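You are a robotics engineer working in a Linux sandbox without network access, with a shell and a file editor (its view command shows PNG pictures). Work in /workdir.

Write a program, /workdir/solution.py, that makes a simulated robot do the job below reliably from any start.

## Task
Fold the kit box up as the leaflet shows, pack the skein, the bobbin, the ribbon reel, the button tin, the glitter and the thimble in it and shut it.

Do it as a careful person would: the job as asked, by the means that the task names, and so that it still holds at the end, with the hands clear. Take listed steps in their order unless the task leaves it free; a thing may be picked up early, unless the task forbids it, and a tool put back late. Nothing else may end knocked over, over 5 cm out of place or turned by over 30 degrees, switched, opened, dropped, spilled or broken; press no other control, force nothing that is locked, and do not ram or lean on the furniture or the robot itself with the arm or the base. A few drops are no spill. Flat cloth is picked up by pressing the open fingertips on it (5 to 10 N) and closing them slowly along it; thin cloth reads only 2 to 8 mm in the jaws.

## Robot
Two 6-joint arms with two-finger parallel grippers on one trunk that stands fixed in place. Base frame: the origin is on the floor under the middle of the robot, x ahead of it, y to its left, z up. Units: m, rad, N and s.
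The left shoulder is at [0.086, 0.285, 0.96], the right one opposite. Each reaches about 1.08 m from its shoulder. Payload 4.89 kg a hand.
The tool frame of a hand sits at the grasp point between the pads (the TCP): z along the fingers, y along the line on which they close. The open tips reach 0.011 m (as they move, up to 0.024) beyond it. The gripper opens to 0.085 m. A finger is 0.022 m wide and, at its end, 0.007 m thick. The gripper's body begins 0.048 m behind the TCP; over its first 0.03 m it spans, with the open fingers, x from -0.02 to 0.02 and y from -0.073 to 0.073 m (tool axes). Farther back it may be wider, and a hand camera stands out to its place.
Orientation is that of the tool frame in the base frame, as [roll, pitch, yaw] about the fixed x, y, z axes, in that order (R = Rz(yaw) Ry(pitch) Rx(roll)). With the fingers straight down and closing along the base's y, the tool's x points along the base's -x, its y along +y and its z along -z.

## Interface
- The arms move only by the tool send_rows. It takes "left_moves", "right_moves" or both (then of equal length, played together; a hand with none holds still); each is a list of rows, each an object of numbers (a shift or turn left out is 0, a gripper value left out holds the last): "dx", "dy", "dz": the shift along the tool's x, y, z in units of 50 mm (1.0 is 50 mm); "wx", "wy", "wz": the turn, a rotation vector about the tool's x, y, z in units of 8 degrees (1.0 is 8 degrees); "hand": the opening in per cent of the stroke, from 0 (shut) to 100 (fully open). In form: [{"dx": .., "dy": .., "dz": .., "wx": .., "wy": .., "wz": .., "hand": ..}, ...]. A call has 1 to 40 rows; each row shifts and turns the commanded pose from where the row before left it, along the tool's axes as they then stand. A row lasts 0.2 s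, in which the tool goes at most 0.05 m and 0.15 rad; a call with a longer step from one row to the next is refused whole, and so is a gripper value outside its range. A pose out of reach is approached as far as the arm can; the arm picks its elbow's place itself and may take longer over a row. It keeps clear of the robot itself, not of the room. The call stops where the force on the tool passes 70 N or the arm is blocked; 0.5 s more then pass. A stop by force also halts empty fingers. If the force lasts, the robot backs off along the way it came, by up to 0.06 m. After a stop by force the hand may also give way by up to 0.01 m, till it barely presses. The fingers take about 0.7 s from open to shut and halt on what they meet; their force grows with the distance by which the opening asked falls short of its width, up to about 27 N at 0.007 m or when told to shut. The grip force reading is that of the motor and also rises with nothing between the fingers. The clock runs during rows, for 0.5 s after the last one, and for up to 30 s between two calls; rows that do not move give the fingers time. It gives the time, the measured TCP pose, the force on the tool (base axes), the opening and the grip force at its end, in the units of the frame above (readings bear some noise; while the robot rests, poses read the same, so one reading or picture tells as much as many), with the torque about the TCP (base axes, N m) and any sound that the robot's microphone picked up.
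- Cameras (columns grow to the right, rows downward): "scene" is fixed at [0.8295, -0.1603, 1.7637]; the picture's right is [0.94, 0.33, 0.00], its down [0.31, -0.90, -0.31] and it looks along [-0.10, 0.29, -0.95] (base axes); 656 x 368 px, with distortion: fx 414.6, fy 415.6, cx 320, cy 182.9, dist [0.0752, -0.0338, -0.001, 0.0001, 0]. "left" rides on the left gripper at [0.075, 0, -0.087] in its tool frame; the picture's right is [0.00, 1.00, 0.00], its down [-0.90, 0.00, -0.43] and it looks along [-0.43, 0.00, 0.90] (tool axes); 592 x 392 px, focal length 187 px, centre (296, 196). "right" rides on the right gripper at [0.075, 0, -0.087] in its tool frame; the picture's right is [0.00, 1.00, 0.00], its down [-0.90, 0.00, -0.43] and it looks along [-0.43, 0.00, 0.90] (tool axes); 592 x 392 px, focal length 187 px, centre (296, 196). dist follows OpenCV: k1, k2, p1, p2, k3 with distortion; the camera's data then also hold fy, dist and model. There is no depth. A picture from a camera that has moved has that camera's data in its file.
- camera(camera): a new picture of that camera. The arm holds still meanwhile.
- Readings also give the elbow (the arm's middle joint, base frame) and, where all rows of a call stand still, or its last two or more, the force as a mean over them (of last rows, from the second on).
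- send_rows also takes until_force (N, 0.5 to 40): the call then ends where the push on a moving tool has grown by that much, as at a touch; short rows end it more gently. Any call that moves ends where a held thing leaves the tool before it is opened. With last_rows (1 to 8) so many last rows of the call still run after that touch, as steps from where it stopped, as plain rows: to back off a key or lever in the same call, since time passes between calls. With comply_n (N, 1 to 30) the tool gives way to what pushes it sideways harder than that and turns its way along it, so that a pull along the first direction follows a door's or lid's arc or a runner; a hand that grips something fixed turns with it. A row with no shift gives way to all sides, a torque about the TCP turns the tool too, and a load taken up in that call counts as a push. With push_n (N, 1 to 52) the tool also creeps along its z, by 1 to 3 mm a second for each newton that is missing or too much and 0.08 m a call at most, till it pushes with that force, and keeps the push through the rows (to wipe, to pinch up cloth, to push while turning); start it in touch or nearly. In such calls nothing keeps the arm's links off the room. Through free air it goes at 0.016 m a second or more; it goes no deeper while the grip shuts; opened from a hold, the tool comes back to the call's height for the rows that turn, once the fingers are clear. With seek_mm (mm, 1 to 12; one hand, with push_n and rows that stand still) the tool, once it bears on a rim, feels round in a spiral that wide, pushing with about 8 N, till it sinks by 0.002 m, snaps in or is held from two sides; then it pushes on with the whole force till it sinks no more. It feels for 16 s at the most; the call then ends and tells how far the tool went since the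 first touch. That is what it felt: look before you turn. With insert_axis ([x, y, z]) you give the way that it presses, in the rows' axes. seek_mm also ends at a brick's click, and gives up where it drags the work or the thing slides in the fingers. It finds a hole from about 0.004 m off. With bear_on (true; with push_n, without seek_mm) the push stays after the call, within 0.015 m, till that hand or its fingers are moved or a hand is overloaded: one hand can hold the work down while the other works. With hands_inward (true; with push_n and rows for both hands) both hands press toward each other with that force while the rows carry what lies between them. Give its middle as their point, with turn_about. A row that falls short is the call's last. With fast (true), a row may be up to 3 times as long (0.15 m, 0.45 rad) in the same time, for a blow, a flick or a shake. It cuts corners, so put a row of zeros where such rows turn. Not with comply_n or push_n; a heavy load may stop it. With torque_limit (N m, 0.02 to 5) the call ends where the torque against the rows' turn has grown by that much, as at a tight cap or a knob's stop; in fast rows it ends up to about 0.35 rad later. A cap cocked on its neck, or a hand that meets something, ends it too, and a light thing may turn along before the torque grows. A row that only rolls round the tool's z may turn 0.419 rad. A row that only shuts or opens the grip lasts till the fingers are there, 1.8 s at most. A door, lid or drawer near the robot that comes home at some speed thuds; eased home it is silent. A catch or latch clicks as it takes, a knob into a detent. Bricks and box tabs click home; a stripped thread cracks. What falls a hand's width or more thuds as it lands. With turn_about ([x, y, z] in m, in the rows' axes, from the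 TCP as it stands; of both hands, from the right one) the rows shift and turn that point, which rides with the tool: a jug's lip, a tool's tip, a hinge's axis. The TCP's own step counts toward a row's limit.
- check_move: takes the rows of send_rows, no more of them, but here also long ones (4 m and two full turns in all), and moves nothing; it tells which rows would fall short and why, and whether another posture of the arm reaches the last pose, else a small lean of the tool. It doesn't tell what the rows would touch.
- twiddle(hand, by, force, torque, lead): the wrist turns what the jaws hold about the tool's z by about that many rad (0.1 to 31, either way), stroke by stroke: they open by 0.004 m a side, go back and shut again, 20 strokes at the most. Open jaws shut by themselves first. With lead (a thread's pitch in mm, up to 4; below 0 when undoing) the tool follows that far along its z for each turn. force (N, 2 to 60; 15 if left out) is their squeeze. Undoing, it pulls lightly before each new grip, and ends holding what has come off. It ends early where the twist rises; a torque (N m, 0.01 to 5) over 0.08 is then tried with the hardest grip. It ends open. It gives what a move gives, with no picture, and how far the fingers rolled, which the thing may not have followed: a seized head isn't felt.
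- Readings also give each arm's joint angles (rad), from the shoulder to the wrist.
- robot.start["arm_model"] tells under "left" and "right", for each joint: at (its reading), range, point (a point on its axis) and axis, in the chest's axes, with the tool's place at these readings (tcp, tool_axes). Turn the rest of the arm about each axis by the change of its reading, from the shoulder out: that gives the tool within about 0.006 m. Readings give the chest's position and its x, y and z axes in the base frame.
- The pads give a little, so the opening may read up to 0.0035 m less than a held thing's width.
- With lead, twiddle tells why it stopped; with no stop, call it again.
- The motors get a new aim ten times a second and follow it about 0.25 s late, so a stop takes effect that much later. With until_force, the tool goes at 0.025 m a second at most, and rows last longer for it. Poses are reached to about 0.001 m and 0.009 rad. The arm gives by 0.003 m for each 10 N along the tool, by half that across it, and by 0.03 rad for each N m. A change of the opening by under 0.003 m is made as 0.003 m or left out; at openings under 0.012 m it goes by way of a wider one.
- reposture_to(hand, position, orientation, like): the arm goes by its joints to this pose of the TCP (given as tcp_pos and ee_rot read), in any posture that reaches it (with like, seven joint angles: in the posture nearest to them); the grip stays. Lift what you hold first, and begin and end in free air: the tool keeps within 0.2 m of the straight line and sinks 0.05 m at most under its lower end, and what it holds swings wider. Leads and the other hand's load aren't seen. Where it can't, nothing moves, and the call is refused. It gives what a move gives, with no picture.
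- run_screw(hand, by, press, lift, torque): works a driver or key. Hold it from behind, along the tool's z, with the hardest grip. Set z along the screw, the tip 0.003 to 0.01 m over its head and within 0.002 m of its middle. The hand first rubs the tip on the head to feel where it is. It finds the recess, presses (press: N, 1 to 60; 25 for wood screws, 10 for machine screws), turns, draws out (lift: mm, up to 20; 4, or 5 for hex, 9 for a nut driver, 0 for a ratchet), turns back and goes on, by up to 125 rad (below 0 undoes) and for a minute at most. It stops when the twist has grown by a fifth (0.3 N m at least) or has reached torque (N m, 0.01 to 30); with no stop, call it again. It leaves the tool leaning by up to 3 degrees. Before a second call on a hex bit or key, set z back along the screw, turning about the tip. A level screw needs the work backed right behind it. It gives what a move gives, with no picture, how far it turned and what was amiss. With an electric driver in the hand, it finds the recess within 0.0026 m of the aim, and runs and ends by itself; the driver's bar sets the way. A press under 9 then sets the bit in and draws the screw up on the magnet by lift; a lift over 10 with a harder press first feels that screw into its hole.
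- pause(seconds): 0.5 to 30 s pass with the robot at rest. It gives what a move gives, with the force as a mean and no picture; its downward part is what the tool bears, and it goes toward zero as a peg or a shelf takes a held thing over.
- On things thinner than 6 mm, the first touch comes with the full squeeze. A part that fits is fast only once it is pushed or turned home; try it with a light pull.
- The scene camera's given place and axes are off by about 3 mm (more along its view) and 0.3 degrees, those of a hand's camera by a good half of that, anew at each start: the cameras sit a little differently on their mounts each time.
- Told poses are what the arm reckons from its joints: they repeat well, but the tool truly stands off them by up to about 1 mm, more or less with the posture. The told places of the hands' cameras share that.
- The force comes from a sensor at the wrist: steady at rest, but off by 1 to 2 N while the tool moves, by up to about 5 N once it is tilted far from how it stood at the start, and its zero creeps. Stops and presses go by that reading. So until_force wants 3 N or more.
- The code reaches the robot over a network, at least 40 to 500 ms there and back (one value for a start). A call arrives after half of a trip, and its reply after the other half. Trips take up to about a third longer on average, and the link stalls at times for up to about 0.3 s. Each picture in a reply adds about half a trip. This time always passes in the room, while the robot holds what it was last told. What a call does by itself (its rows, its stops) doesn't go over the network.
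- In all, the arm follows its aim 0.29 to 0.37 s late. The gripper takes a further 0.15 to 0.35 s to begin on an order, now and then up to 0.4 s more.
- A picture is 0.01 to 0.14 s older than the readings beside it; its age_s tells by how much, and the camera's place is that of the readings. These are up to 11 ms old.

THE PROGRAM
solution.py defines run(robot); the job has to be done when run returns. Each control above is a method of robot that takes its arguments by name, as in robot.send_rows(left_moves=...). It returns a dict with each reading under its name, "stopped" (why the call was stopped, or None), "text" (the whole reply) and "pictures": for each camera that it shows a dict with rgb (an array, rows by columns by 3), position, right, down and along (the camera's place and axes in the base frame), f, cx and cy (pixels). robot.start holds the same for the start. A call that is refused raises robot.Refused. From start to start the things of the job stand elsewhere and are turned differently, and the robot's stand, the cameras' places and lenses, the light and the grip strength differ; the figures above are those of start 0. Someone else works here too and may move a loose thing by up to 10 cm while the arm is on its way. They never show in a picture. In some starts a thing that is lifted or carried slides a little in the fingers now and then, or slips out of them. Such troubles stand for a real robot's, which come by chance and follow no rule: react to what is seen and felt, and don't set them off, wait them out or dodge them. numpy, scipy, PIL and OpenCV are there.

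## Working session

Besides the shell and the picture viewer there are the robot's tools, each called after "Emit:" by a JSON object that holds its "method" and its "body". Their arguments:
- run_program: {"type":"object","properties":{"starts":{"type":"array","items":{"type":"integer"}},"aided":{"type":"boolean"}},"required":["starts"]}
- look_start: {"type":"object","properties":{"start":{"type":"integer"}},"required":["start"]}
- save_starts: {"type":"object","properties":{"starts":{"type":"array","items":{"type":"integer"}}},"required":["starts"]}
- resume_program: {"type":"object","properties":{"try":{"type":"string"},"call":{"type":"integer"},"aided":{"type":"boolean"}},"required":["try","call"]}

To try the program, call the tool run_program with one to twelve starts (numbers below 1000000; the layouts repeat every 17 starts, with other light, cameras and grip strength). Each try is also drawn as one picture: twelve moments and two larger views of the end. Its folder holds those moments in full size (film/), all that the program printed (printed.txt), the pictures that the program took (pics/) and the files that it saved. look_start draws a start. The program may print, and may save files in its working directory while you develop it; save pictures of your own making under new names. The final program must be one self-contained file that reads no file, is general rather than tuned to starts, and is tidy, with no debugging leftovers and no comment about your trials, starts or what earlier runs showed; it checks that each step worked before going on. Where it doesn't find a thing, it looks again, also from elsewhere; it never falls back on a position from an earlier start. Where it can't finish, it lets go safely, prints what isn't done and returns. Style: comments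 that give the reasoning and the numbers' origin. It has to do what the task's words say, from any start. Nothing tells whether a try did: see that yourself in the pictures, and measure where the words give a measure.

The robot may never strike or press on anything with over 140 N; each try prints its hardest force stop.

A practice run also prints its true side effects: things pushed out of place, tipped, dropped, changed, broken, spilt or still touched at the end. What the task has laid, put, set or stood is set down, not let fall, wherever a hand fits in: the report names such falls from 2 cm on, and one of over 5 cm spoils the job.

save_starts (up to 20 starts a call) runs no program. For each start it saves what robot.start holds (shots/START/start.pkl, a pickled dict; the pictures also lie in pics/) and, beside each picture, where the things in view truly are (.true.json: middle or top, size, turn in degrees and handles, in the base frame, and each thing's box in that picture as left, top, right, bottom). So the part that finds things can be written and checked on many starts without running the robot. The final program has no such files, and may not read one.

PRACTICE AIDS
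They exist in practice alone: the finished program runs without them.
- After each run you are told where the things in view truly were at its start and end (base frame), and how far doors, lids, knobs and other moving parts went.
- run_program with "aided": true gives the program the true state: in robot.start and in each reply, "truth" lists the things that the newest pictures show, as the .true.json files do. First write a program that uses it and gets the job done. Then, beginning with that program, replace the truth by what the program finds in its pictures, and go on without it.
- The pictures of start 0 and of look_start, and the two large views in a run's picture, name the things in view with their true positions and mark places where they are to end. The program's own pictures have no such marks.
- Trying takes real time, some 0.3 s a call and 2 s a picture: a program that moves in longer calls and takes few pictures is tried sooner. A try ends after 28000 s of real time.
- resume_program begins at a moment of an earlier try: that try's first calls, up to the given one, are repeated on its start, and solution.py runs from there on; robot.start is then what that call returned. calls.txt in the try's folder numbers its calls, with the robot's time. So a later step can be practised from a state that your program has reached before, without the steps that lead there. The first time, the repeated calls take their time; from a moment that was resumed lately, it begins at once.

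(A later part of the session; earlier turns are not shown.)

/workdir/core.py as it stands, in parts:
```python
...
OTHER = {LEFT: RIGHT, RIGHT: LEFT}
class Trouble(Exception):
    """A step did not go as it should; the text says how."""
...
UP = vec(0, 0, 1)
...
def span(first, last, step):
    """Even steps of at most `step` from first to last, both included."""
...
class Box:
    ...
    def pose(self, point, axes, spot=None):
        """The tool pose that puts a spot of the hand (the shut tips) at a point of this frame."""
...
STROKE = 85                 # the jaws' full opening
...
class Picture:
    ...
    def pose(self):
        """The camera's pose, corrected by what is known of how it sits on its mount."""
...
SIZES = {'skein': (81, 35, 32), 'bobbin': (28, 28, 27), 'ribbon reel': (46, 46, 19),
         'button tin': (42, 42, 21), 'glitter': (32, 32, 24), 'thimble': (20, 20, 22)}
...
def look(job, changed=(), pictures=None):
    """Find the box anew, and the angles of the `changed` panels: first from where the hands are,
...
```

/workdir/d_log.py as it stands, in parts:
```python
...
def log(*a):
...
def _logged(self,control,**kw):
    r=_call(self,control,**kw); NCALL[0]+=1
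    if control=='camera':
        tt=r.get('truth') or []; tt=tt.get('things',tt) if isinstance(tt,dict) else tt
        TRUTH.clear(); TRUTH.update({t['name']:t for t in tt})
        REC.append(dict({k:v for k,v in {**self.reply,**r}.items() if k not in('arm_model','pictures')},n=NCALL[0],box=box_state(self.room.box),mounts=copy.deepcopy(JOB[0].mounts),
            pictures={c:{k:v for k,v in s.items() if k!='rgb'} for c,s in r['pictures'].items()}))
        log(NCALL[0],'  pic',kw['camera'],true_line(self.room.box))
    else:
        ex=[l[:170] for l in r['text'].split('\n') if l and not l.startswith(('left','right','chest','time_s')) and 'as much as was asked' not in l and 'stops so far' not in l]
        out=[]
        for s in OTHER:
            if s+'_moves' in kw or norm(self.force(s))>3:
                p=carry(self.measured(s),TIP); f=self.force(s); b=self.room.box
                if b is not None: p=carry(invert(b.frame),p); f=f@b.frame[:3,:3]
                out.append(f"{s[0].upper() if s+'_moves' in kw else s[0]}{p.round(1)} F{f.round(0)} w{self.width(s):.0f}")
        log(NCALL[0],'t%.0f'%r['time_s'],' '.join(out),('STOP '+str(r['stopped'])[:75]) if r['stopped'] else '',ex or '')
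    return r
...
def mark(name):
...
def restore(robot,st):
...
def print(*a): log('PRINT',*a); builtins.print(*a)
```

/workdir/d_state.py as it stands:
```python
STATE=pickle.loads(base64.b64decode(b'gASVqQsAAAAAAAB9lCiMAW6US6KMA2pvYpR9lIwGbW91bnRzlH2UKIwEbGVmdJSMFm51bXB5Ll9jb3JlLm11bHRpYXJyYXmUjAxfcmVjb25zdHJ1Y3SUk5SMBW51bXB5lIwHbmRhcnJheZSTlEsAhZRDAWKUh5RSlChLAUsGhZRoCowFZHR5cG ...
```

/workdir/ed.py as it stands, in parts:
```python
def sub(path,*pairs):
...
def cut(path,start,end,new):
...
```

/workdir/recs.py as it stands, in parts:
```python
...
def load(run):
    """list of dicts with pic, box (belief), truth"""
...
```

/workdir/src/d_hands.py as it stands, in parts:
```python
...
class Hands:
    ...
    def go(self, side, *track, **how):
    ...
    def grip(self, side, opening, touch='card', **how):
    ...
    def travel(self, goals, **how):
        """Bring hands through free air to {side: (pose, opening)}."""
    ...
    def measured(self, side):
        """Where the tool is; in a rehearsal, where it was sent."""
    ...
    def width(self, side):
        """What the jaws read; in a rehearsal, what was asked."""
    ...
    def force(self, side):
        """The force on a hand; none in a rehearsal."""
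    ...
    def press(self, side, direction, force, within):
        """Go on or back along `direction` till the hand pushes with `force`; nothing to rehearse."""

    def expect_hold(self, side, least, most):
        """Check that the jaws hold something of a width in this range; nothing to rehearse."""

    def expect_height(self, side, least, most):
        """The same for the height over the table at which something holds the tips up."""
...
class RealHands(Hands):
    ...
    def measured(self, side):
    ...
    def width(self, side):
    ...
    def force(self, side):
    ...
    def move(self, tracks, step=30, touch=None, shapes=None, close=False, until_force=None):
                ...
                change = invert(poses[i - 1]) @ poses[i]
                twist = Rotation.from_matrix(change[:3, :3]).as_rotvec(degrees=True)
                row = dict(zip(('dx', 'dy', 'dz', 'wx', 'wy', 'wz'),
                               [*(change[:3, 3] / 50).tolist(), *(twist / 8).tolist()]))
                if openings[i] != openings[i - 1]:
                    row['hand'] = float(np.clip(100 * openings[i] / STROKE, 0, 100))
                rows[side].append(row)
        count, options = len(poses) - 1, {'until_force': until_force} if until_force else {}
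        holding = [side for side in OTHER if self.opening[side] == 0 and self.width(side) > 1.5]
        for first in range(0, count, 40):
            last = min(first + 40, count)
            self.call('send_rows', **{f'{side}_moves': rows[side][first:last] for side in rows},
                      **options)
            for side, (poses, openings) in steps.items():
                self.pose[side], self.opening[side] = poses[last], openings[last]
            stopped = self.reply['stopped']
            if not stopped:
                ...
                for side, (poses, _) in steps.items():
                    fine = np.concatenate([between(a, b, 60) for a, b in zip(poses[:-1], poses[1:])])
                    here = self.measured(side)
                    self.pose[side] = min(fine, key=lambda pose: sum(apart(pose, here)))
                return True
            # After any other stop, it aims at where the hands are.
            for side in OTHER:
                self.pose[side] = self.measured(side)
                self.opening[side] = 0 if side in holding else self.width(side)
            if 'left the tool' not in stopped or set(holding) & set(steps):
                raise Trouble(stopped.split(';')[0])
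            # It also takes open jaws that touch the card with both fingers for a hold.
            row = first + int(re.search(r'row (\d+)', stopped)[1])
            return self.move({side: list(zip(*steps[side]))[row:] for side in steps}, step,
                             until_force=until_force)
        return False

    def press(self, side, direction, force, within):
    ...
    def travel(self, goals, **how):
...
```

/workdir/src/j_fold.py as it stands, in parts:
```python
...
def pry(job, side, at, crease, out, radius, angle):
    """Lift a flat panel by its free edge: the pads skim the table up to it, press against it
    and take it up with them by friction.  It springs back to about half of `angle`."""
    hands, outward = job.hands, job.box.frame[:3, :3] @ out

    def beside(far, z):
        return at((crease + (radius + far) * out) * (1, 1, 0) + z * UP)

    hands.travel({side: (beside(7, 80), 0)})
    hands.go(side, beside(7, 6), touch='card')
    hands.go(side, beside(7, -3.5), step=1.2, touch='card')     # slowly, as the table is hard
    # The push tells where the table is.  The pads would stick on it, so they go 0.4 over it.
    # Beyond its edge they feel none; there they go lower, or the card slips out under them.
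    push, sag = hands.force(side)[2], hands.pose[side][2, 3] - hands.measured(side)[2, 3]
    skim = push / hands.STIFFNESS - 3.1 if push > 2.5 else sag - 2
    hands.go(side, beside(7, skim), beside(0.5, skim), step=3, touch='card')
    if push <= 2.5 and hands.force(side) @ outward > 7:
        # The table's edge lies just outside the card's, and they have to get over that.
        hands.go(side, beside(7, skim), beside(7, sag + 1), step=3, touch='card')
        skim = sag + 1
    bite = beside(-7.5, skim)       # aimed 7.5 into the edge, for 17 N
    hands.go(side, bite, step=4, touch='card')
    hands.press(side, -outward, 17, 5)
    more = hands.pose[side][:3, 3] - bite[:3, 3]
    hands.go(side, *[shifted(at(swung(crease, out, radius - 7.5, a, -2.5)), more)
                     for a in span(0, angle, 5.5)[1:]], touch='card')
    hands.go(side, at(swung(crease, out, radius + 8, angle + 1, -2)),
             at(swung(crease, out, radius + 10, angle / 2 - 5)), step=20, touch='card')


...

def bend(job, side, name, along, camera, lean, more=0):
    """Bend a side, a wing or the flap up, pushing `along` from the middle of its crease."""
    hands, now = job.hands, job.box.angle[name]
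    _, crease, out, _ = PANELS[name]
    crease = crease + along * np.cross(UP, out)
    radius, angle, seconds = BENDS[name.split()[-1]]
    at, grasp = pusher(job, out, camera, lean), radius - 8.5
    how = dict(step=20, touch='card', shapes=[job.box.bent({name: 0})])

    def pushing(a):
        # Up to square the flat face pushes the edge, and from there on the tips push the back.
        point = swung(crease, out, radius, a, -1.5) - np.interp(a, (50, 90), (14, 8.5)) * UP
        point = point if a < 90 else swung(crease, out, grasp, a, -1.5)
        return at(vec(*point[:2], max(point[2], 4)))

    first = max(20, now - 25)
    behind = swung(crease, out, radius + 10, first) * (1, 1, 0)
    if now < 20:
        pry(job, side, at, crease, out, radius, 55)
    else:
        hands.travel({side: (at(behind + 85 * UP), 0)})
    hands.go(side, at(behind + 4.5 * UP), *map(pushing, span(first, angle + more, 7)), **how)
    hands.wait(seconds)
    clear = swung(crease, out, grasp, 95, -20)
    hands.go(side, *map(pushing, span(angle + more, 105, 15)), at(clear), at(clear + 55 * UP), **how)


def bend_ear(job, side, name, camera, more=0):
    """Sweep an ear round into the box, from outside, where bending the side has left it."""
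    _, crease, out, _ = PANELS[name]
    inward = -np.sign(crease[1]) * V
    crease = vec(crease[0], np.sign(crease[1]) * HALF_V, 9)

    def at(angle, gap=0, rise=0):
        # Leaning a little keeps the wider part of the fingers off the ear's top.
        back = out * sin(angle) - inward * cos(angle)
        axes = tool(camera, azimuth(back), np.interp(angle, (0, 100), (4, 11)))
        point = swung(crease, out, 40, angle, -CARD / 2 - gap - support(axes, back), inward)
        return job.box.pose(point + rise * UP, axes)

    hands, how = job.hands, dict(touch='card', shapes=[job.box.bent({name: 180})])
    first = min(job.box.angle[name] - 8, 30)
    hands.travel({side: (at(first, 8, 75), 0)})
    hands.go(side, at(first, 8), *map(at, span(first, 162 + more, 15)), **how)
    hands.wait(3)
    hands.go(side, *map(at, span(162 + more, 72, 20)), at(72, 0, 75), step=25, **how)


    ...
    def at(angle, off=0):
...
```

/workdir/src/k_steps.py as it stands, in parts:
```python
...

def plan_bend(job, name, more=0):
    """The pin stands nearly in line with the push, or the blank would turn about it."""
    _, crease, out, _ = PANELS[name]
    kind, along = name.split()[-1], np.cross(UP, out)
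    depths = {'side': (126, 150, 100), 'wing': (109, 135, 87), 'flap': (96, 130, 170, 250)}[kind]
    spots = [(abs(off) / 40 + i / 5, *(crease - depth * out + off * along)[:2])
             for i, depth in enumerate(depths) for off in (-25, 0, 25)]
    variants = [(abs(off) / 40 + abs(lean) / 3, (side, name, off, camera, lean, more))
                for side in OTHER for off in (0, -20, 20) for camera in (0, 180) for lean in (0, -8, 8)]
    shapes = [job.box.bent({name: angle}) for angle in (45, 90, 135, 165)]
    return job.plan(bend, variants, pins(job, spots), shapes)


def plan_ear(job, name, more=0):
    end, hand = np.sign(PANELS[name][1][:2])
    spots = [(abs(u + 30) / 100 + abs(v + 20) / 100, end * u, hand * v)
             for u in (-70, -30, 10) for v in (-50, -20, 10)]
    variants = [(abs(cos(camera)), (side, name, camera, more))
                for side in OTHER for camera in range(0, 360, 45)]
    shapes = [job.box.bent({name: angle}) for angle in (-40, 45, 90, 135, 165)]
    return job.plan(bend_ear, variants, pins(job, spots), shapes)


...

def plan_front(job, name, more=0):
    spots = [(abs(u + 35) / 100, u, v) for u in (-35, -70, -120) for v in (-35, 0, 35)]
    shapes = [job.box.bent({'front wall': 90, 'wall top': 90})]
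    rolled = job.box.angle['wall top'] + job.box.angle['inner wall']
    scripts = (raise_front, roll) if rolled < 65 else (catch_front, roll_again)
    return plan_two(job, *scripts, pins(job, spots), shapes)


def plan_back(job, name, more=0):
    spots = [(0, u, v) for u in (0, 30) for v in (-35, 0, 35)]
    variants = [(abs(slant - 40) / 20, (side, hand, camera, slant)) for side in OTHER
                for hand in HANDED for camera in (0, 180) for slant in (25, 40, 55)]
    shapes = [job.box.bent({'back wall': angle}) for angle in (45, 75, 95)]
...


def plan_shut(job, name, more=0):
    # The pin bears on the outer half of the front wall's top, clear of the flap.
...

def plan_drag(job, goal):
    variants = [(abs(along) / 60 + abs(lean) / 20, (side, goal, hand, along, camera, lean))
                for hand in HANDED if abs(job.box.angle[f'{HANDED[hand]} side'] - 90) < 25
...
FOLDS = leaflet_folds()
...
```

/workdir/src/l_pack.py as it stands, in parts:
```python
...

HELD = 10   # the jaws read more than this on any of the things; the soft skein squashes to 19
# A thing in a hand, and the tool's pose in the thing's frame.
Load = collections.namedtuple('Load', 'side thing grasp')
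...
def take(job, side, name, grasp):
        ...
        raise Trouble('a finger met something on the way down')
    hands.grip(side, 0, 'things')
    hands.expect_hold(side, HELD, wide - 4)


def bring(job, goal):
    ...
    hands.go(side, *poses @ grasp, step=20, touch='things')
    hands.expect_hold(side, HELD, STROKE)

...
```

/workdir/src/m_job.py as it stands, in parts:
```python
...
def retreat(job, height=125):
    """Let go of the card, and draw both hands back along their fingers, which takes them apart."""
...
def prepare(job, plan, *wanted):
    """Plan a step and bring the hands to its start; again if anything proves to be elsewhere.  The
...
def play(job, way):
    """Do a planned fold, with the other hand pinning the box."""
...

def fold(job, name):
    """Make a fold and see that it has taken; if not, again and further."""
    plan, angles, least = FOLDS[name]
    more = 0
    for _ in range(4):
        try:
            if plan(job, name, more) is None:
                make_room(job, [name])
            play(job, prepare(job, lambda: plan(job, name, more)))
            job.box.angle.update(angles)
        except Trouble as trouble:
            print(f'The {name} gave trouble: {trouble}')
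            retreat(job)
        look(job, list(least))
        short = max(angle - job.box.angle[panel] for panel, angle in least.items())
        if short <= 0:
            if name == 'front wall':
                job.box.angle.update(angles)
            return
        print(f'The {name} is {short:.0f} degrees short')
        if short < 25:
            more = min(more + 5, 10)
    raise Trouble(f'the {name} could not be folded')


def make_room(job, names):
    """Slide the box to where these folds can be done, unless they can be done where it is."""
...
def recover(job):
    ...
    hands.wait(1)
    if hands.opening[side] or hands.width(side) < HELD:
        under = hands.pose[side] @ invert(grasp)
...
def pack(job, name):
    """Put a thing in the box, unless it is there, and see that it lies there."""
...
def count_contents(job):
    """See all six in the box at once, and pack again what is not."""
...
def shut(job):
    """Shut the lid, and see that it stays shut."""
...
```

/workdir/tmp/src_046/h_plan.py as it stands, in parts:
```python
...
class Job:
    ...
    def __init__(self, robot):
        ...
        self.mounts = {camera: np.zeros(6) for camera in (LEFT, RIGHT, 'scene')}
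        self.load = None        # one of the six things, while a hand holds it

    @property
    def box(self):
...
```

```bash
cd /workdir && cat > t_w.py <<'EOF'
import glob,pickle,re,sys
import numpy as np
names=['skein','bobbin','ribbon reel','button tin','glitter','thimble']
for d in sorted(glob.glob('runs/'+sys.argv[1]+'*')):
    L=[l.rstrip() for l in open(d+'/log.txt')]
    marks={l[6:].rsplit(' call',1)[0]:int(l.split()[-1]) for l in L if l.startswith('=====')}
    rec=pickle.load(open(d+'/rec.pkl','rb')); prev=marks.get('fold the back wall',0); out=[]
    for n in names:
        m=marks.get('pack the '+n)
        if m is None: continue
        v=['%.1f/%.0f'%(r[s+'_width']*1000,r[s+'_grip_force']) for r in rec if prev<r['n']<=m for s in('left','right') if r[s+'_grip_force']>2 and r[s+'_width']>0.002]
        out.append(n[:3]+' '+(v[0]+'>'+v[-1] if v else '-')); prev=m
    print(d[5:],' | '.join(out))
EOF
python t_w.py 058; python t_w.py 056; cat t_pry.py; cat ed.py; cat emb.py; cat seg.sh
```

```text
058_start10 ske 18.8/45>18.8/45 | bob 27.6/44>27.6/45 | rib 39.2/39>38.8/38 | but 41.6/44>41.6/45 | gli 31.6/45>31.6/44 | thi 18.0/45>18.0/45
058_start11 ske 19.6/35>19.6/35 | bob 27.7/35>27.7/35 | rib 42.0/32>42.0/32 | but 42.0/35>42.0/34 | gli 31.6/35>31.6/35 | thi 17.9/35>17.9/35
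058_start12 ske 20.4/29>20.4/28 | bob 27.6/29>27.6/28 | rib 44.9/29>44.9/29 | but 42.0/29>42.0/29 | gli 32.0/29>32.0/29 | thi 17.9/29>17.9/29
058_start13 ske 19.1/44>19.1/44 | bob 27.5/44>27.5/44 | rib 40.3/40>40.3/40 | but 41.6/43>41.6/44 | gli 31.5/44>31.5/44 | thi 18.1/44>18.1/44
058_start14 ske 19.6/35>19.6/35 | bob 27.6/35>27.6/35 | rib 43.2/30>43.2/30 | but 41.6/35>41.6/35 | gli 32.0/35>32.0/35 | thi 18.0/35>18.0/34
058_start15 
058_start16 ske 20.4/33>20.4/31 | bob 27.9/40>27.9/40 | rib 40.5/36>40.5/36 | but 41.5/39>41.5/40 | gli 32.0/40>32.0/40 | thi 18.0/40>18.0/40
058_start6 
058_start7 ske 20.8/33>20.8/33 | bob 28.0/33>28.0/32 | rib 44.8/33>44.8/32 | but 41.6/33>41.6/33 | gli 32.0/33>32.0/33 | thi 18.0/32>18.0/33
058_start9 ske 20.4/27>20.4/27 | bob 27.7/27>27.7/27 | rib 44.5/26>44.5/26 | but 42.0/26>42.0/27 | gli 31.6/27>31.6/27 | thi 17.1/27>17.1/27
056_start0 ske 23.2/26>22.0/27 | bob 28.0/27>28.0/27 | rib 44.8/27>44.8/26 | but 41.6/27>41.6/27 | gli 31.6/27>31.6/26 | thi 18.0/27>18.4/27
056_start1 ske 21.7/22>21.7/22 | bob 27.6/24>27.6/24 | rib 44.8/24>44.8/23 | but 42.0/24>41.6/23 | gli 31.5/24>31.5/23 | thi 18.1/24>18.1/24
056_start4 ske 23.2/18>23.2/18 | bob 28.1/20>28.1/21 | rib 44.8/21>44.8/21 | but 41.4/20>41.4/21 | gli 31.9/21>31.9/21 | thi 18.2/21>18.2/21
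056_start6 
056_start7 
056_start8 ske 20.7/21>20.7/22 | bob 27.7/22>27.7/22 | rib 44.9/22>44.9/22 | but 41.7/22>41.7/22 | gli 31.6/22>31.6/22 | thi 17.9/22>17.9/22
import re,glob,sys
for f in sorted(glob.glob('runs/%s*/log.txt'%sys.argv[1])):
    L=[l.rstrip() for l in open(f) if '  off ' not in l and ' near ' not in l]
    name=''
    for i,l in enumerate(L):
        if l.startswith('    begin'): name=l[10:50]
        m=re.search(r' ([LR])\[([^\]]*)\] F\[([^\]]*)\]',l)
        if not m: continue
        def P(l):
            m=re.search(r' ([LR])\[([^\]]*)\] F\[([^\]]*)\]',l)
            return ([float(x) for x in m[2].split()],[float(x) for x in m[3].split()]) if m else None
        p=P(l); q=P(L[i-1]); 
        if q and p[0][2]<2.5 and 3.5<q[0][2]<9:
            out=[]
            for k in range(0,5):
                r=P(L[i+k])
                if r: out.append('%.0f,%.0f,%.1f F%.0f,%.0f,%.0f'%(*r[0],*r[1]))
            print(f[9:16],name.replace("'",'')[4:30].ljust(26),'%.1f |'%q[0][2],' | '.join(out[:4]),'STOP' if 'STOP' in l else '')
def sub(path,*pairs):
    p='/workdir/'+path; s=open(p).read()
    for a,b in zip(pairs[::2],pairs[1::2]):
        assert s.count(a)==1,(path,s.count(a),a[:80])
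        s=s.replace(a,b)
    open(p,'w').write(s)
def cut(path,start,end,new):
    p='/workdir/'+path; s=open(p).read(); i=s.index(start); j=s.index(end,i+1) if end else len(s)
    open(p,'w').write(s[:i]+new+s[j:])
# emb.py RUN MARK -> d_state.py with the pickled state
import sys,pickle,base64,glob
st=pickle.load(open(glob.glob(f'/workdir/runs/{sys.argv[1]}*')[0]+'/states.pkl','rb'))[sys.argv[2]]
open('/workdir/d_state.py','w').write('\nSTATE=pickle.loads(base64.b64decode(%r))\n'%base64.b64encode(pickle.dumps(st)))
print('call',st['n'])
#!/bin/bash
# seg.sh RUN PATTERN BEFORE AFTER [nth]
f=$(ls -d /workdir/runs/$1*)/log.txt
grep -v "  off \|   near " $f > /workdir/tmp/seg.txt
n=$(grep -n "$2" /workdir/tmp/seg.txt | sed -n "${5:-1}p" | cut -d: -f1)
sed -n "$((n-$3)),$((n+$4))p" /workdir/tmp/seg.txt | sed 's/[rl][fb]e=[-0-9]*//g; s/ [rl]s=[0-9]*//g; s/tilt0//; s/\. / /g; s/\.\]/]/g; s/  */ /g' | cut -c1-${W:-190}
```

```bash
cd /workdir && python t_pry.py 058 | cut -c1-190; grep -h PRINT runs/058*/log.txt | cut -c1-150
```

```text
start10 bend [right, right side, 0 5.1 | 1,-161,0.2 F-2,-0,8 | 0,-154,0.2 F-1,-1,2 | 2,-151,0.1 F-1,-15,3 | 2,-134,38.7 F-1,-14,9 
start10 bend [left, left side, 0,  5.8 | 0,160,0.2 F-5,0,9 | 0,154,0.4 F0,1,1 | 1,152,0.6 F-1,17,3 | 2,134,39.4 F-1,15,9 
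start10 raise_front [right, 1] lea 5.6 | 211,-8,0.0 F1,0,6 | 204,-8,0.0 F3,0,3 | 202,-9,0.6 F18,-3,0 | 178,-9,43.4 F9,-3,6 
start10 bend [right, right wing, 0 7.0 | -236,-148,-0.4 F-1,-1,8 | -236,-141,0.6 F0,-0,0 | -236,-140,1.0 F-0,-20,4 | -236,-140,1.0 F-0,-20,4 
start10 bend [right, right wing, 0 6.6 | -236,-147,0.1 F-3,-1,8 | -236,-141,0.8 F0,-2,0 | -236,-139,0.3 F2,-22,1 | -236,-138,0.4 F1,-15,1 
start10 bend [left, left wing, 0,  5.8 | -234,147,0.3 F-3,2,12 | -234,140,0.8 F-0,2,0 | -234,139,1.0 F2,19,1 | -233,125,32.7 F-2,18,12 
start10 bend [left, flap, 0, 0, 0, 5.5 | -360,-1,0.5 F-1,3,12 | -354,-0,0.7 F-2,-0,0 | -351,-0,0.5 F-14,0,1 | -338,-0,31.2 F-17,3,10 
start11 bend [right, right side, 0 6.5 | -1,-160,0.3 F-3,-2,8 | -1,-154,0.3 F-0,-1,2 | 0,-152,0.5 F-1,-16,3 | 0,-134,38.6 F-0,-13,8 
start11 bend [left, left side, -20 6.0 | 21,160,0.2 F-1,0,9 | 20,154,0.2 F-0,2,2 | 22,152,0.6 F4,19,-0 | 22,134,39.2 F2,14,8 
start11 raise_front [left, -1] lea 6.3 | 210,8,0.2 F-2,1,7 | 204,8,0.2 F1,1,3 | 203,9,1.0 F18,4,-0 | 177,8,40.9 F5,1,2 
start11 bend [right, right wing, 0 5.2 | -236,-148,0.3 F1,-2,10 | -236,-143,0.4 F-1,-1,2 | -236,-139,0.5 F1,-14,5 | -235,-138,0.5 F0,-16,6 
start11 bend [left, left wing, -20 6.1 | -216,148,0.2 F-2,-3,10 | -216,141,0.4 F-0,2,0 | -215,141,2.0 F-0,17,-0 | -215,126,33.3 F-0,15,8 
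start11 bend [left, flap, -20, 0,  7.4 | -362,20,0.5 F-2,-2,13 | -355,20,2.2 F0,0,0 | -352,21,2.3 F-13,3,2 | -351,21,2.1 F-15,2,3 
start11 bend [left, flap, -20, 0,  7.4 | -362,21,0.5 F-0,-0,12 | -356,21,2.2 F-0,0,0 | -351,21,1.9 F-13,4,0 | -350,21,2.0 F-15,4,0 
start11 bend [left, flap, -20, 0,  7.0 | -361,21,0.6 F-0,-1,12 | -355,21,1.9 F-1,-0,-0 | -351,22,1.2 F-14,2,1 | -350,22,1.6 F-15,1,1 
start12 touch [right, 270] least 8 4.6 | -30,0,1.8 F0,-0,-0 | -30,-0,0.9 F-1,-1,6 | -30,-0,0.8 F-2,-2,8 | -30,-0,0.8 F-2,-2,10 
start12 bend [right, right side, 0 6.5 | 0,-160,0.1 F-3,-2,7 | 0,-153,-0.1 F-0,-1,1 | 1,-152,0.1 F-0,-15,3 | 1,-135,38.1 F-1,-12,7 
start12 bend [left, left side, 0,  6.2 | 0,160,0.5 F-3,-1,10 | 0,154,0.9 F-0,1,2 | 1,152,1.1 F1,17,2 | 1,134,38.6 F0,11,6 
start12 raise_front [left, -1] lea 6.8 | 210,8,0.5 F-3,-1,8 | 204,8,0.7 F2,-1,1 | 202,10,1.8 F19,3,-0 | 178,10,44.2 F8,2,7 
start12 bend [right, right wing, 0 4.5 | -236,-148,0.3 F-2,-3,12 | -235,-141,0.6 F-0,-1,0 | -235,-139,0.3 F-0,-19,4 | -235,-126,31.1 F-2,-19,12 
start12 bend [left, left wing, -20 5.5 | -215,148,0.6 F-3,0,15 | -215,141,1.3 F-0,1,0 | -214,140,2.1 F1,22,1 | -214,140,2.0 F1,16,0 
start12 bend [right, flap, 20, 0,  5.3 | -362,-20,-4.7 F0,0,0 | -356,-19,-1.5 F-0,-0,-0 | -352,-20,-2.1 F-11,-0,1 | -350,-20,-2.1 F-14,-1,1 
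start13 bend [right, right side, 0 5.6 | 1,-160,0.3 F0,-2,11 | 0,-154,0.2 F-0,-1,2 | 1,-150,0.3 F1,-13,3 | 0,-149,0.5 F0,-15,3 
start13 bend [left, left side, 0,  6.4 | 1,161,0.2 F-1,0,8 | 1,154,0.3 F-0,1,2 | 0,152,0.5 F-1,15,3 | 1,134,39.1 F-2,14,9 
start13 raise_front [right, 1] lea 6.3 | 211,-7,0.3 F-1,2,7 | 205,-8,0.4 F2,1,3 | 203,-10,0.9 F18,-1,0 | 178,-9,44.4 F8,-3,7 
start13 bend [right, right wing, 0 4.2 | -234,-149,-5.0 F-0,0,1 | -234,-142,-2.2 F-1,0,0 | -234,-140,-1.8 F2,-21,3 | -234,-140,-1.9 F1,-15,2 
start13 bend [left, left wing, 0,  6.0 | -235,149,0.2 F-4,0,11 | -235,142,0.6 F0,0,0 | -235,140,1.2 F1,16,2 | -235,126,31.2 F-3,17,10 
start13 bend [left, flap, 0, 0, 0, 6.2 | -362,1,0.3 F-2,2,11 | -355,1,0.5 F-1,-0,-0 | -351,2,0.8 F-14,1,2 | -351,2,0.8 F-15,-0,2 
start14 bend [right, right side, 0 5.1 | 0,-159,0.0 F-0,-0,7 | 0,-154,0.0 F-0,-3,4 | 1,-151,0.1 F-1,-18,7 | 1,-133,38.7 F-1,-15,10 
start14 bend [left, left side, -20 5.4 | 20,160,0.1 F-3,-3,12 | 20,154,0.4 F-1,2,2 | 21,153,0.9 F2,17,0 | 21,135,39.0 F-1,15,10 
start14 raise_front [left, -1] lea 5.8 | 210,8,0.3 F-1,1,8 | 204,8,0.3 F3,-0,4 | 202,9,0.7 F17,2,-0 | 178,9,43.0 F8,3,7 
start14 bend [right, right wing, 0 5.5 | -236,-149,0.1 F-1,-5,11 | -236,-143,-0.1 F0,-2,3 | -236,-139,0.1 F1,-16,6 | -236,-126,29.3 F1,-18,8 
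start14 bend [left, left wing, 0,  4.6 | -236,147,0.3 F-1,-1,13 | -235,141,0.1 F1,1,2 | -235,140,0.8 F-1,20,1 | -235,140,0.6 F-0,17,1 
start14 bend [left, flap, -20, 0,  5.0 | -362,20,-0.1 F-4,-4,15 | -355,20,0.6 F-1,-0,-0 | -352,20,0.8 F-16,1,3 | -339,20,30.1 F-18,1,11 
start15 bend [right, right side, 0 5.5 | -0,-160,0.0 F-3,-2,7 | 0,-154,0.2 F0,-2,3 | 1,-152,0.2 F-1,-17,6 | 2,-134,38.8 F-2,-13,9 
start15 bend [left, left side, 0,  6.8 | -1,160,0.1 F-1,-1,9 | -0,154,0.0 F0,-0,0 | -0,151,1.0 F1,16,2 | -0,134,39.2 F1,14,9 
start15 raise_front [left, -1] lea 5.7 | 210,8,0.1 F-2,2,7 | 204,7,0.4 F4,1,-1 | 202,10,2.3 F21,5,0 | 202,9,1.9 F17,5,-1 
start15 bend [right, right wing, 0 6.0 | -235,-148,-4.0 F-0,-0,0 | -235,-142,-1.8 F0,-0,-0 | -235,-140,-1.4 F-1,-19,6 | -235,-126,30.9 F-1,-15,9 
start15 bend [left, left wing, -20 6.2 | -215,148,0.1 F-2,0,12 | -216,141,1.8 F0,2,1 | -215,139,1.8 F1,21,1 | -215,139,1.6 F2,15,1 
start15 bend [right, flap, 0, 180, 5.3 | -362,0,0.2 F-2,-4,10 | -355,-0,0.4 F-0,1,0 | -351,-0,0.5 F-13,0,2 | -350,-0,0.5 F-14,-0,2 
start15 bend [right, flap, 0, 180, 5.7 | -361,0,-0.0 F-1,-3,9 | -355,-0,0.2 F-2,-1,3 | -351,0,0.5 F-13,-0,4 | -351,0,0.5 F-15,-2,4 
start15 bend [right, flap, 0, 180, 5.6 | -361,0,-0.1 F-1,-2,9 | -355,-0,0.3 F-2,0,2 | -351,0,0.3 F-14,-1,4 | -342,-1,26.9 F-23,-1,2 
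start15 bend [right, flap, 0, 180, 4.7 | -361,-0,0.2 F-0,-3,12 | -354,-0,0.6 F-1,-0,-0 | -351,0,0.3 F-13,-1,1 | -350,0,0.3 F-14,-1,1 
start16 touch [right, 270] least 8 4.8 | -30,0,2.1 F0,-2,2 | -30,0,2.0 F-1,-2,6 | -30,0,1.9 F-2,-2,10 | -30,0,86.9 F0,-1,-1 
start16 bend [right, right side, 0 6.1 | 1,-160,0.2 F-1,0,8 | 0,-154,0.2 F-1,1,1 | 0,-153,0.4 F-1,-15,2 | 1,-135,40.2 F-3,-13,10 
start16 bend [left, left side, 0,  6.0 | 1,160,0.2 F-4,1,9 | 1,154,0.2 F-1,2,2 | 2,151,0.4 F-1,15,2 | 1,130,35.2 F-0,1,-0 
start16 bend [left, left side, 0,  5.5 | 1,160,0.2 F-3,1,10 | 1,154,0.2 F-0,1,1 | 2,151,0.2 F-0,13,4 | 2,150,0.3 F-0,16,3 
start16 raise_front [left, -1] lea 5.8 | 211,8,0.2 F-2,3,7 | 206,8,0.3 F2,0,3 | 203,9,0.4 F17,1,1 | 180,9,43.1 F8,3,6 
start16 bend [right, right wing, 0 5.6 | -235,-147,-4.0 F-0,0,0 | -235,-142,-2.3 F-2,-2,-0 | -235,-140,-2.5 F0,-21,0 | -235,-140,-2.5 F-1,-18,0 
start16 bend [left, left wing, 0,  5.1 | -234,147,0.2 F-1,3,16 | -233,141,1.7 F0,1,1 | -233,138,1.2 F1,18,2 | -234,125,30.7 F0,21,13 
start16 bend [right, flap, 0, 0, 0 4.1 | -361,1,0.0 F-3,-2,13 | -355,1,0.2 F-3,-2,4 | -352,1,0.2 F-19,-3,8 | -339,1,29.9 F-20,-2,13 
start6/ touch [right, 270] least 8 4.3 | -30,-0,2.4 F-1,-1,3 | -30,-0,2.3 F-1,-2,7 | -30,-0,2.3 F-1,-3,9 | -30,-0,86.4 F0,-0,-0 
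start6/ bend [right, right side, 0 5.3 | -0,-160,0.2 F-4,-2,10 | -0,-154,0.3 F-1,-0,2 | 1,-151,0.5 F0,-15,4 | 1,-134,38.0 F-1,-15,9 
start6/ bend [left, left side, 0,  6.3 | -1,160,0.2 F-3,-1,9 | -1,154,0.1 F-1,0,1 | -0,152,0.4 F1,16,2 | -0,134,38.5 F-2,15,10 
start6/ raise_front [left, -1] lea 5.5 | 210,7,0.2 F-1,2,9 | 204,7,0.4 F7,-0,1 | 203,9,1.7 F22,3,-0 | 203,9,0.9 F17,5,-0 
start6/ bend [right, right wing, 0 5.3 | -236,-148,-4.0 F0,0,-0 | -236,-141,-2.6 F1,-1,0 | -236,-139,-2.4 F0,-18,2 | -235,-123,29.3 F-0,-10,4 
start6/ bend [left, left wing, -20 5.2 | -216,146,0.3 F-4,-1,15 | -216,140,0.7 F0,2,-0 | -215,139,0.9 F0,21,-0 | -215,139,0.9 F0,21,0 
start6/ bend [right, flap, 0, 180, 4.8 | -362,-0,0.2 F-3,-5,13 | -355,0,0.7 F-0,-1,0 | -352,0,0.6 F-12,-0,1 | -351,-0,0.4 F-14,-0,1 
start6/ bend [right, flap, 0, 180, 4.6 | -362,-0,0.2 F-3,-5,13 | -355,-0,0.6 F-0,0,1 | -352,-0,0.4 F-12,1,2 | -351,-0,0.4 F-14,0,2 
start6/ bend [right, flap, 0, 180, 4.2 | -362,0,0.3 F0,-3,12 | -356,0,0.6 F-2,-0,2 | -352,-0,0.3 F-14,-0,4 | -351,-0,0.2 F-16,-0,5 
start6/ bend [right, flap, 0, 180, 3.6 | -360,-0,0.1 F-0,-3,14 | -354,0,0.3 F-0,0,0 | -351,0,0.3 F-13,-0,1 | -350,0,0.4 F-16,-1,4 
start7/ bend [right, right side, 0 7.7 | 0,-160,0.1 F0,0,6 | -0,-154,0.3 F-0,-1,1 | 0,-151,0.3 F0,-17,4 | 0,-132,38.3 F1,-9,5 
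start7/ bend [left, left side, 0,  7.1 | -1,160,-0.2 F-3,1,6 | -0,154,-0.3 F0,2,2 | -0,152,-0.1 F-0,16,3 | -0,134,38.6 F-2,13,8 
start7/ raise_front [right, 1] lea 6.1 | 211,-8,0.3 F-1,-2,7 | 205,-7,0.2 F1,-2,1 | 203,-9,1.0 F17,-2,-0 | 179,-9,45.0 F9,-6,9 
start7/ bend [right, right wing, 0 5.2 | -233,-147,-4.5 F0,-0,0 | -234,-142,-2.2 F1,-6,-0 | -234,-140,-2.2 F2,-23,2 | -234,-140,-2.3 F0,-17,1 
start7/ bend [left, left wing, 0,  6.3 | -236,148,-0.2 F-0,1,7 | -236,141,0.0 F0,1,-0 | -236,140,0.1 F1,20,2 | -236,140,0.0 F0,17,4 
start7/ bend [left, flap, 0, 0, 0, 6.4 | -363,-0,-0.2 F-3,2,8 | -356,0,-0.0 F0,0,-0 | -352,0,0.4 F-12,-0,2 | -352,1,0.3 F-14,1,3 
start9/ touch [right, 270] least 8 4.4 | -30,-0,2.1 F-1,-1,4 | -30,-0,2.0 F-2,-2,8 | -30,-0,2.0 F-2,-2,8 | -30,-0,2.0 F-3,-3,10 
start9/ bend [right, right side, 0 5.9 | -1,-160,-0.0 F-2,-1,8 | -1,-154,0.1 F-1,-1,2 | -0,-152,0.2 F-1,-17,4 | 0,-134,38.6 F-1,-14,9 
start9/ bend [left, left side, 20, 7.0 | -20,160,-1.0 F-2,-0,7 | -20,154,-0.5 F-0,0,-0 | -20,151,0.2 F-2,14,0 | -20,150,0.1 F-3,14,1 
start9/ raise_front [left, -1] lea 5.0 | 211,8,-1.2 F-1,0,8 | 205,8,-1.1 F1,0,2 | 203,10,0.3 F18,3,0 | 178,9,42.5 F8,1,7 
start9/ bend [right, right wing, 0 6.0 | -236,-148,-3.1 F1,0,0 | -236,-141,-2.2 F0,0,0 | -236,-140,-3.9 F1,-18,1 | -235,-122,29.8 F1,-7,2 
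start9/ bend [left, left wing, 0,  4.4 | -234,148,-0.8 F-2,0,10 | -234,141,-0.5 F1,2,2 | -234,139,-0.4 F0,21,4 | -234,139,-0.4 F1,19,3 
start9/ bend [left, flap, 0, 0, 0, 4.4 | -361,-1,-0.8 F-4,1,14 | -355,-0,0.4 F0,-0,-1 | -351,0,0.3 F-13,-1,2 | -350,0,0.4 F-15,2,4 
PRINT The right wing is 78 degrees short
PRINT The box is folded, packed and shut.
PRINT The flap is 52 degrees short
PRINT The flap is 49 degrees short
PRINT The box is folded, packed and shut.
PRINT The box is folded, packed and shut.
PRINT The box is folded, packed and shut.
PRINT The box is folded, packed and shut.
PRINT The flap is 51 degrees short
PRINT The flap is 51 degrees short
PRINT The flap is 51 degrees short
PRINT The flap is 51 degrees short
PRINT Stopped: the flap could not be folded.  Not done: fold the flap, fold the back wall, pack the skein, pack the bobbin, pack the ribbon reel, pack
PRINT The left side is 76 degrees short
PRINT The box is folded, packed and shut.
PRINT The flap is 51 degrees short
PRINT The flap is 52 degrees short
PRINT The flap is 51 degrees short
PRINT The flap is 51 degrees short
PRINT Stopped: the flap could not be folded.  Not done: fold the flap, fold the back wall, pack the skein, pack the bobbin, pack the ribbon reel, pack
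PRINT The box is folded, packed and shut.
PRINT The glitter gave trouble: the left jaws read 0 mm, not 10 to 54.0
PRINT The box is folded, packed and shut.
```

```bash
cd /workdir && for f in runs/05[468]*/log.txt; do echo ${f:5:11} $(grep "begin.*'flap'" $f | sed 's/ *begin//; s/bend//; s/array//; s/flap//' | tr -d "'" | uniq | awk '{$1=$1};1' | cut -c1-100 | tail -1) $(grep -c "flap is" $f) $(grep "est@" $f | tail -1 | grep -o "est@[^]]*\] [-0-9.]*"); done; ./seg.sh 058_start11 "begin.*'flap'" 0 28 2
```

```text
054_start2/ 1.8 [right, , 20, 180, 0, 0] least 68 (([-206., 1., 8.]), [-0.25, -0.43, -0.87]) 0 est@[493.8 303.9 739.5] 41.5
054_start3/ 0.3 [right, , 0, 0, 0, 0] least 40 (([-205., 0., 8.]), [-0.25, -0.43, -0.87]) 1 est@[591.4 94. 739.7] -4.2
054_start5/ 0.5 [left, , 0, 0, 0, 0] least 33 (([-205., -1., 7.]), [-0.19, 0.33, -0.93]) 0 est@[567.2 -77.5 739.9] -19.3
054_start6/ 0 est@[583.1 148.1 739.5] -3.2
056_start0/ 0.8 [right, , 0, 0, 0, 0] least 39 (([-206., 0., 8.]), [-0.25, -0.43, -0.87]) 0 est@[604.6 104.3 739.3] -4.8
056_start1/ 3.6 [right, , 20, 0, 0, 0] least 39 (([-171., 0., 8.]), [-0.43, 0.25, -0.87]) 0 est@[552.9 303.7 739.1] 52.4
056_start4/ 1.5 [right, , 0, 0, 0, 0] least 43 (([-173., 0., 8.]), [-0.43, 0.25, -0.87]) 0 est@[554.2 302.6 739.2] 51.5
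056_start6/ 0 est@[586.9 125.2 739.5] -1.8
056_start7/ 0 est@[617.3 -69.4 740.1] -8.5
056_start8/ 1.2 [left, , -20, 0, 0, 0] least 79 (([-205., -1., 7.]), [-0.19, 0.33, -0.93]) 0 est@[677.9 202. 739.7] -43.1
058_start10 0.5 [left, , 0, 0, 0, 0] least 79 (([-204., -1., 7.]), [-0.19, 0.33, -0.93]) 0 est@[647.8 -2.8 739.6] -31.8
058_start11 4.4 [left, , -20, 0, -8, 0] least 47 (([-205., -0., 7.]), [-0.19, 0.32, -0.93]) 2 est@[495.8 356.7 739.6] 52.2
058_start12 3.3 [right, , 20, 0, 0, 0] least 38 (([-172., -1., 8.]), [-0.43, 0.25, -0.87]) 0 est@[554.6 201.3 739.2] 40.7
058_start13 0.5 [left, , 0, 0, 0, 0] least 45 (([-205., 0., 7.]), [-0.19, 0.32, -0.93]) 0 est@[645.8 -1.5 739.7] -32.5
058_start14 2.7 [left, , -20, 0, 0, 0] least 79 (([-205., -1., 7.]), [-0.19, 0.32, -0.93]) 0 est@[526.1 305.7 740. ] 52.1
058_start15 0.4 [right, , 0, 180, 0, 0] least 72 (([-131., -0., 7.]), [-0.19, -0.32, -0.93]) 4 est@[614.4 156.5 739.6] -0.3
058_start16 0.5 [right, , 0, 0, 0, 0] least 75 (([-205., 1., 7.]), [-0.19, -0.32, -0.93]) 0 est@[638. 228. 739.7] 27.8
058_start6/ 0.4 [right, , 0, 180, 0, 0] least 79 (([-131., 0., 7.]), [-0.19, -0.32, -0.93]) 4 est@[628.4 132.6 739.5] -2.8
058_start7/ 0.5 [left, , 0, 0, 0, 0] least 45 (([-205., -1., 7.]), [-0.19, 0.33, -0.93]) 0 est@[642.4 0.3 740. ] -30.8
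058_start9/ 0.5 [left, , 0, 0, 0, 0] least 77 (([-205., -1., 7.]), [-0.18, 0.33, -0.93]) 0 est@[553.5 202. 740. ] 41.5
 begin 5.0 bend ['left', 'flap', -20, 0, -8, 0] least 48 (array([-204., -1., 7]), [-0.19, 0.33, -0.93])
215 t434 R[-204.7 -1 10.9] F[-0 0 0] w0 
216 t435 R[-204.7 -0.8 6.6] F[-1 -8 24] w0 
217 t436 R[-204.6 -0.8 6.6] F[-2 -9 28] w0 
218 t437 L[-362 20.5 81.3] F[-0 -0 -0] w0 r[-204.6 -0.8 6.6] F[-1 -9 29] w0 
219 t438 L[-362.2 19.5 7.4] F[-0 0 1] w0 r[-204.7 -0.7 6.6] F[-1 -9 29] w0 
220 t441 L[-362 20 0.5] F[-2 -2 13] w0 r[-204.7 -0.6 6.6] F[-1 -8 28] w0 
221 t442 L[-355.3 20.5 2.2] F[0 0 0] w0 r[-204.6 -0.6 6.6] F[-2 -8 29] w0 
222 t444 L[-351.5 20.9 2.3] F[-13 3 2] w0 r[-203 0 6.6] F[ 2 -7 28] w0 
223 t444 L[-350.8 20.9 2.1] F[-15 2 3] w0 r[-201.9 0.2 6.7] F[ 3 -5 28] w0 
224 t447 L[-332.6 20.3 28.9] F[-0 0 0] w0 r[-201.7 0.4 6.7] F[ 4 -5 28] w0 
225 t448 L[-360.5 20.7 22.6] F[-0 0 0] w0 r[-201.7 0.4 6.7] F[ 4 -5 28] w0 
226 t453 L[-291.8 20.4 29.1] F[-0 -0 1] w0 r[-201.7 0.5 6.7] F[ 4 -5 28] w0 
227 t457 r[-201.7 0.5 6.7] F[ 3 -5 28] w0 
228 t459 L[-329.9 19.8 92.9] F[ 0 0 -0] w0 r[-201.8 0.6 6.7] F[ 3 -4 27] w0 
229 t461 R[-204.4 -1.2 75.8] F[-0 0 -1] w0 
230 pic left true@[2.8 0.2] -0.1 rw=89 lw=91
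231 pic right true@[2.8 0.2] -0.1 rw=89 lw=91
 locate 2 True ['214/240', '108/109'] est@[643.5 304 739.6] -29.8 fw=90 wt=90 iw=90 rw=88 lw=92 | true@[ 0.9 -0.6] -0.2 rw=89 lw=91
PRINT The flap is 52 degrees short
 begin 4.5 bend ['left', 'flap', -20, 0, -8, 0] least 48 (array([-205., 0., 7]), [-0.19, 0.32, -0.93])
232 t465 L[-361.8 20.5 81.1] F[-0 0 0] w0 
233 t466 R[-206.2 -0.6 75.3] F[-0 -0 -0] w0 
234 pic left true@[ 0.9 -0.6] -0.2 rw=89 lw=91
235 pic right true@[ 0.9 -0.6] -0.2 rw=89 lw=91
 locate 2 True ['203/229'] est@[642.9 303.2 739.6] -30.0 fw=90 wt=90 iw=90 rw=88 lw=92 | true@[1.1 0.4] -0.0 rw=89 lw=91
 begin 4.5 bend ['left', 'flap', -20, 0, -8, 0] least 48 (array([-205., 0., 7]), [-0.19, 0.32, -0.93])
236 t468 R[-205.8 -0.1 11.4] F[0 0 0] w0 
237 t469 R[-205.6 0.6 6.6] F[-1 -8 25] w0 
```

```bash
cd /workdir && cat > e.py <<'EOF'
from ed import *
cut('src/j_fold.py',"    # The push tells where the table is.","    more = hands.pose[side][:3, 3] - bite",'''    push, low = hands.force(side)[2], hands.measured(side)[2, 3]
    if push > 2.5:
        # The pads would stick on the table, so they go 0.4 over it; from 2 up they slip off the
        # card.  The push tells roughly how far to ease off, and the reading then what is left.
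        skim = push / hands.STIFFNESS - 3.1
        hands.go(side, beside(7, skim), beside(3.5, skim), step=3, touch='card')
        skim -= max(hands.measured(side)[2, 3] - low - 0.4, 0)
    else:
        # The blank overhangs the table here, so they can go 2 under the card ...
        sag = hands.pose[side][2, 3] - low
        skim = sag - 2
        hands.go(side, beside(7, skim), beside(0.5, skim), step=3, touch='card')
        if hands.force(side) @ outward > 7:
            # ... unless the table's edge lies just outside the card's, and is in their way.
            hands.go(side, beside(7, skim), beside(7, sag + 1), step=3, touch='card')
            skim = sag + 1
    bite = beside(-7.5, skim)       # aimed 7.5 into the edge, for 17 N
    hands.go(side, beside(1, skim), bite, step=4, touch='card')
    # Harder after a slip, but not so hard that the blank slides out from under the pin.
    hands.press(side, -outward, min(17 + 4 * job.failures, 25), 5 + 2 * job.failures)
''')
sub('src/j_fold.py',"def bend(job, side, name, along, camera, lean, more=0):","def bend(job, side, name, along, camera, lean):",
"""        pry(job, side, at, crease, out, radius, 55)
    else:
        hands.travel({side: (at(behind + 85 * UP), 0)})
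    hands.go(side, at(behind + 4.5 * UP), *map(pushing, span(first, angle + more, 7)), **how)
""","""        pry(job, side, at, crease, out, radius, 55)
    else:
        hands.travel({side: (at(behind + 85 * UP), 0)})
        angle += further(job)
    hands.go(side, at(behind + 4.5 * UP), *map(pushing, span(first, angle, 7)), **how)
""","span(angle + more, 105, 15)","span(angle, 105, 15)",
"def bend_ear(job, side, name, camera, more=0):","def bend_ear(job, side, name, camera):",
"    first = min(job.box.angle[name] - 8, 30)\n","    first, last = min(job.box.angle[name] - 8, 30), 162 + further(job)\n",
"span(first, 162 + more, 15)","span(first, last, 15)","span(162 + more, 72, 20)","span(last, 72, 20)",
"""def bend(job,""",'''def further(job):
    """How much further to bend a panel that has sprung back too far; more would lay it flat."""
    return min(5 * job.failures, 10)


def bend(job,''')
sub('src/k_steps.py',"def plan_bend(job, name, more=0):","def plan_bend(job, name):",
'''"""The pin stands nearly in line with the push, or the blank would turn about it."""''',
'''"""The pin stands nearly in line with the push, or the blank would turn about it.  For the
    flap it stands well onto the lid, or the lid would rise instead."""''',
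"(96, 130, 170, 250)","(96, 115, 130)","camera, lean, more))","camera, lean))",
"def plan_ear(job, name, more=0):","def plan_ear(job, name):","(side, name, camera, more))","(side, name, camera))",
"def plan_front(job, name, more=0):","def plan_front(job, name):","def plan_back(job, name, more=0):","def plan_back(job, name):","def plan_shut(job, name, more=0):","def plan_shut(job, name):")
sub('src/h_plan.py',"        self.load = None        # one of the six things, while a hand holds it\n","        self.load = None        # one of the six things, while a hand holds it\n        self.failures = 0       # how often the fold in hand has not taken\n")
cut('src/m_job.py',"def fold(job, name):","def make_room",'''def fold(job, name):
    """Make a fold and see that it has taken; if not, again, harder and further."""
    plan, angles, least = FOLDS[name]
    for job.failures in range(5):
        try:
            if plan(job, name) is None:
                make_room(job, [name])
            play(job, prepare(job, lambda: plan(job, name)))
            job.box.angle.update(angles)
        except Trouble as trouble:
            print(f'The {name} gave trouble: {trouble}')
            retreat(job)
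        look(job, list(least))
        short = max(angle - job.box.angle[panel] for panel, angle in least.items())
        if short <= 0:
            job.failures = 0
            if name == 'front wall':
                job.box.angle.update(angles)    # it stands only when locked, and all is square then
            return
        print(f'The {name} is {short:.0f} degrees short')
    raise Trouble(f'the {name} could not be folded')


''')
# gentle grip
sub('src/d_hands.py','''    def expect_hold(self, side, least, most):
        """Check that''','''    def holds(self, side):
        """Whether the jaws press on something; in a rehearsal, as soon as they are asked."""
        return True

    def expect_hold(self, side, least, most):
        """Check that''',
"holding = [side for side in OTHER if self.opening[side] == 0 and self.width(side) > 1.5]","holding = [side for side in OTHER if self.holds(side) and not close]",
"                self.opening[side] = 0 if side in holding else self.width(side)\n","                if side not in holding:\n                    self.opening[side] = self.width(side)\n",
"""for side in steps}, step,
                             until_force=until_force)""","""for side in steps}, step,
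                             close=close, until_force=until_force)""",
'''    def expect_hold(self, side, least, most):
        if not least <= self.width(side) <= most:
            raise Trouble(f'the {side} jaws read {self.width(side):.0f} mm, not {least} to {most}')
''','''    def holds(self, side):
        # The motor reads no force while the jaws stand open and idle, and a high one when shut.
        return self.width(side) > 1.5 and self.reply[f'{side}_grip_force'] > 6

    def expect_hold(self, side, least, most):
        if not self.holds(side):
            raise Trouble(f'the {side} jaws hold nothing')
        if not least <= self.width(side) <= most:
            raise Trouble(f'the {side} jaws read {self.width(side):.0f} mm, not {least} to {most}')
''')
sub('src/l_pack.py',"HELD = 10   # the jaws read more than this on any of the things; the soft skein squashes to 19\n","",
"""    hands.grip(side, 0, 'things')
    hands.expect_hold(side, HELD, wide - 4)
""","""    # Jaws told to shut press with up to 45 N, which would crack the reel.  They go in by their
    # least step till they hold; the soft skein and the tapered thimble take more than one.
    for opening in np.arange(thing.width - 2.5, thing.width / 2, -3.2):
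        hands.grip(side, opening, 'things')
        if hands.holds(side):
            break
    hands.expect_hold(side, 0, wide - 4)
""","    hands.expect_hold(side, HELD, STROKE)","    hands.expect_hold(side, 0, STROKE)")
sub('src/m_job.py',"    if hands.opening[side] or hands.width(side) < HELD:","    if not hands.holds(side):")
sub('d_log.py','''w{self.width(s):.0f}")''','''w{self.width(s):.1f}"+(f" g{r[s+'_grip_force']:.0f}" if self.width(s)>1.5 and r[s+'_grip_force']>1 else ''))''')
EOF
python e.py; grep -n "HELD\|more" src/*.py | cut -c1-140; cat > d_x.py <<'EOF'

@guarded
def run(robot):
    job=restore(robot,STATE)
    for n in SIZES: pack(job,n); mark('pack '+n)
    count_contents(job); shut(job)
EOF
python emb.py 058_start10 "fold the back wall"; python build.py d_log.py d_state.py d_x.py
```

```text
src/c_arm.py:50:        self.spare = (room / JOINT_SPARE).min(1)    # 1 or more where all joints have their spare
src/e_see.py:268:    cell, half = 4, 95      # the blank reaches 355 from the floor's middle, and the ring 20 more
src/h_plan.py:104:            for more, stand, spheres in rated[other]:
src/h_plan.py:105:                if cost + more >= best.cost:
src/h_plan.py:108:                if cost + more + risk(gap_between(swept[::10], spheres[1]).min()) < best.cost:
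src/h_plan.py:110:                    total = cost + more + risk(gap)
src/i_look.py:24:                             [box.yaw + camera + more for more in (0, -25, 25)])
src/j_fold.py:65:    more = hands.pose[side][:3, 3] - bite[:3, 3]
src/j_fold.py:66:    hands.go(side, *[shifted(at(swung(crease, out, radius - 7.5, a, -2.5)), more)
src/j_fold.py:79:    """How much further to bend a panel that has sprung back too far; more would lay it flat."""
src/j_fold.py:228:        for more in range(3, 19, 3):
src/j_fold.py:231:            squeeze((86 + more, 22 + more / 4, 81 - 0.6 * more))
src/l_pack.py:94:    # least step till they hold; the soft skein and the tapered thimble take more than one.
call 253
```

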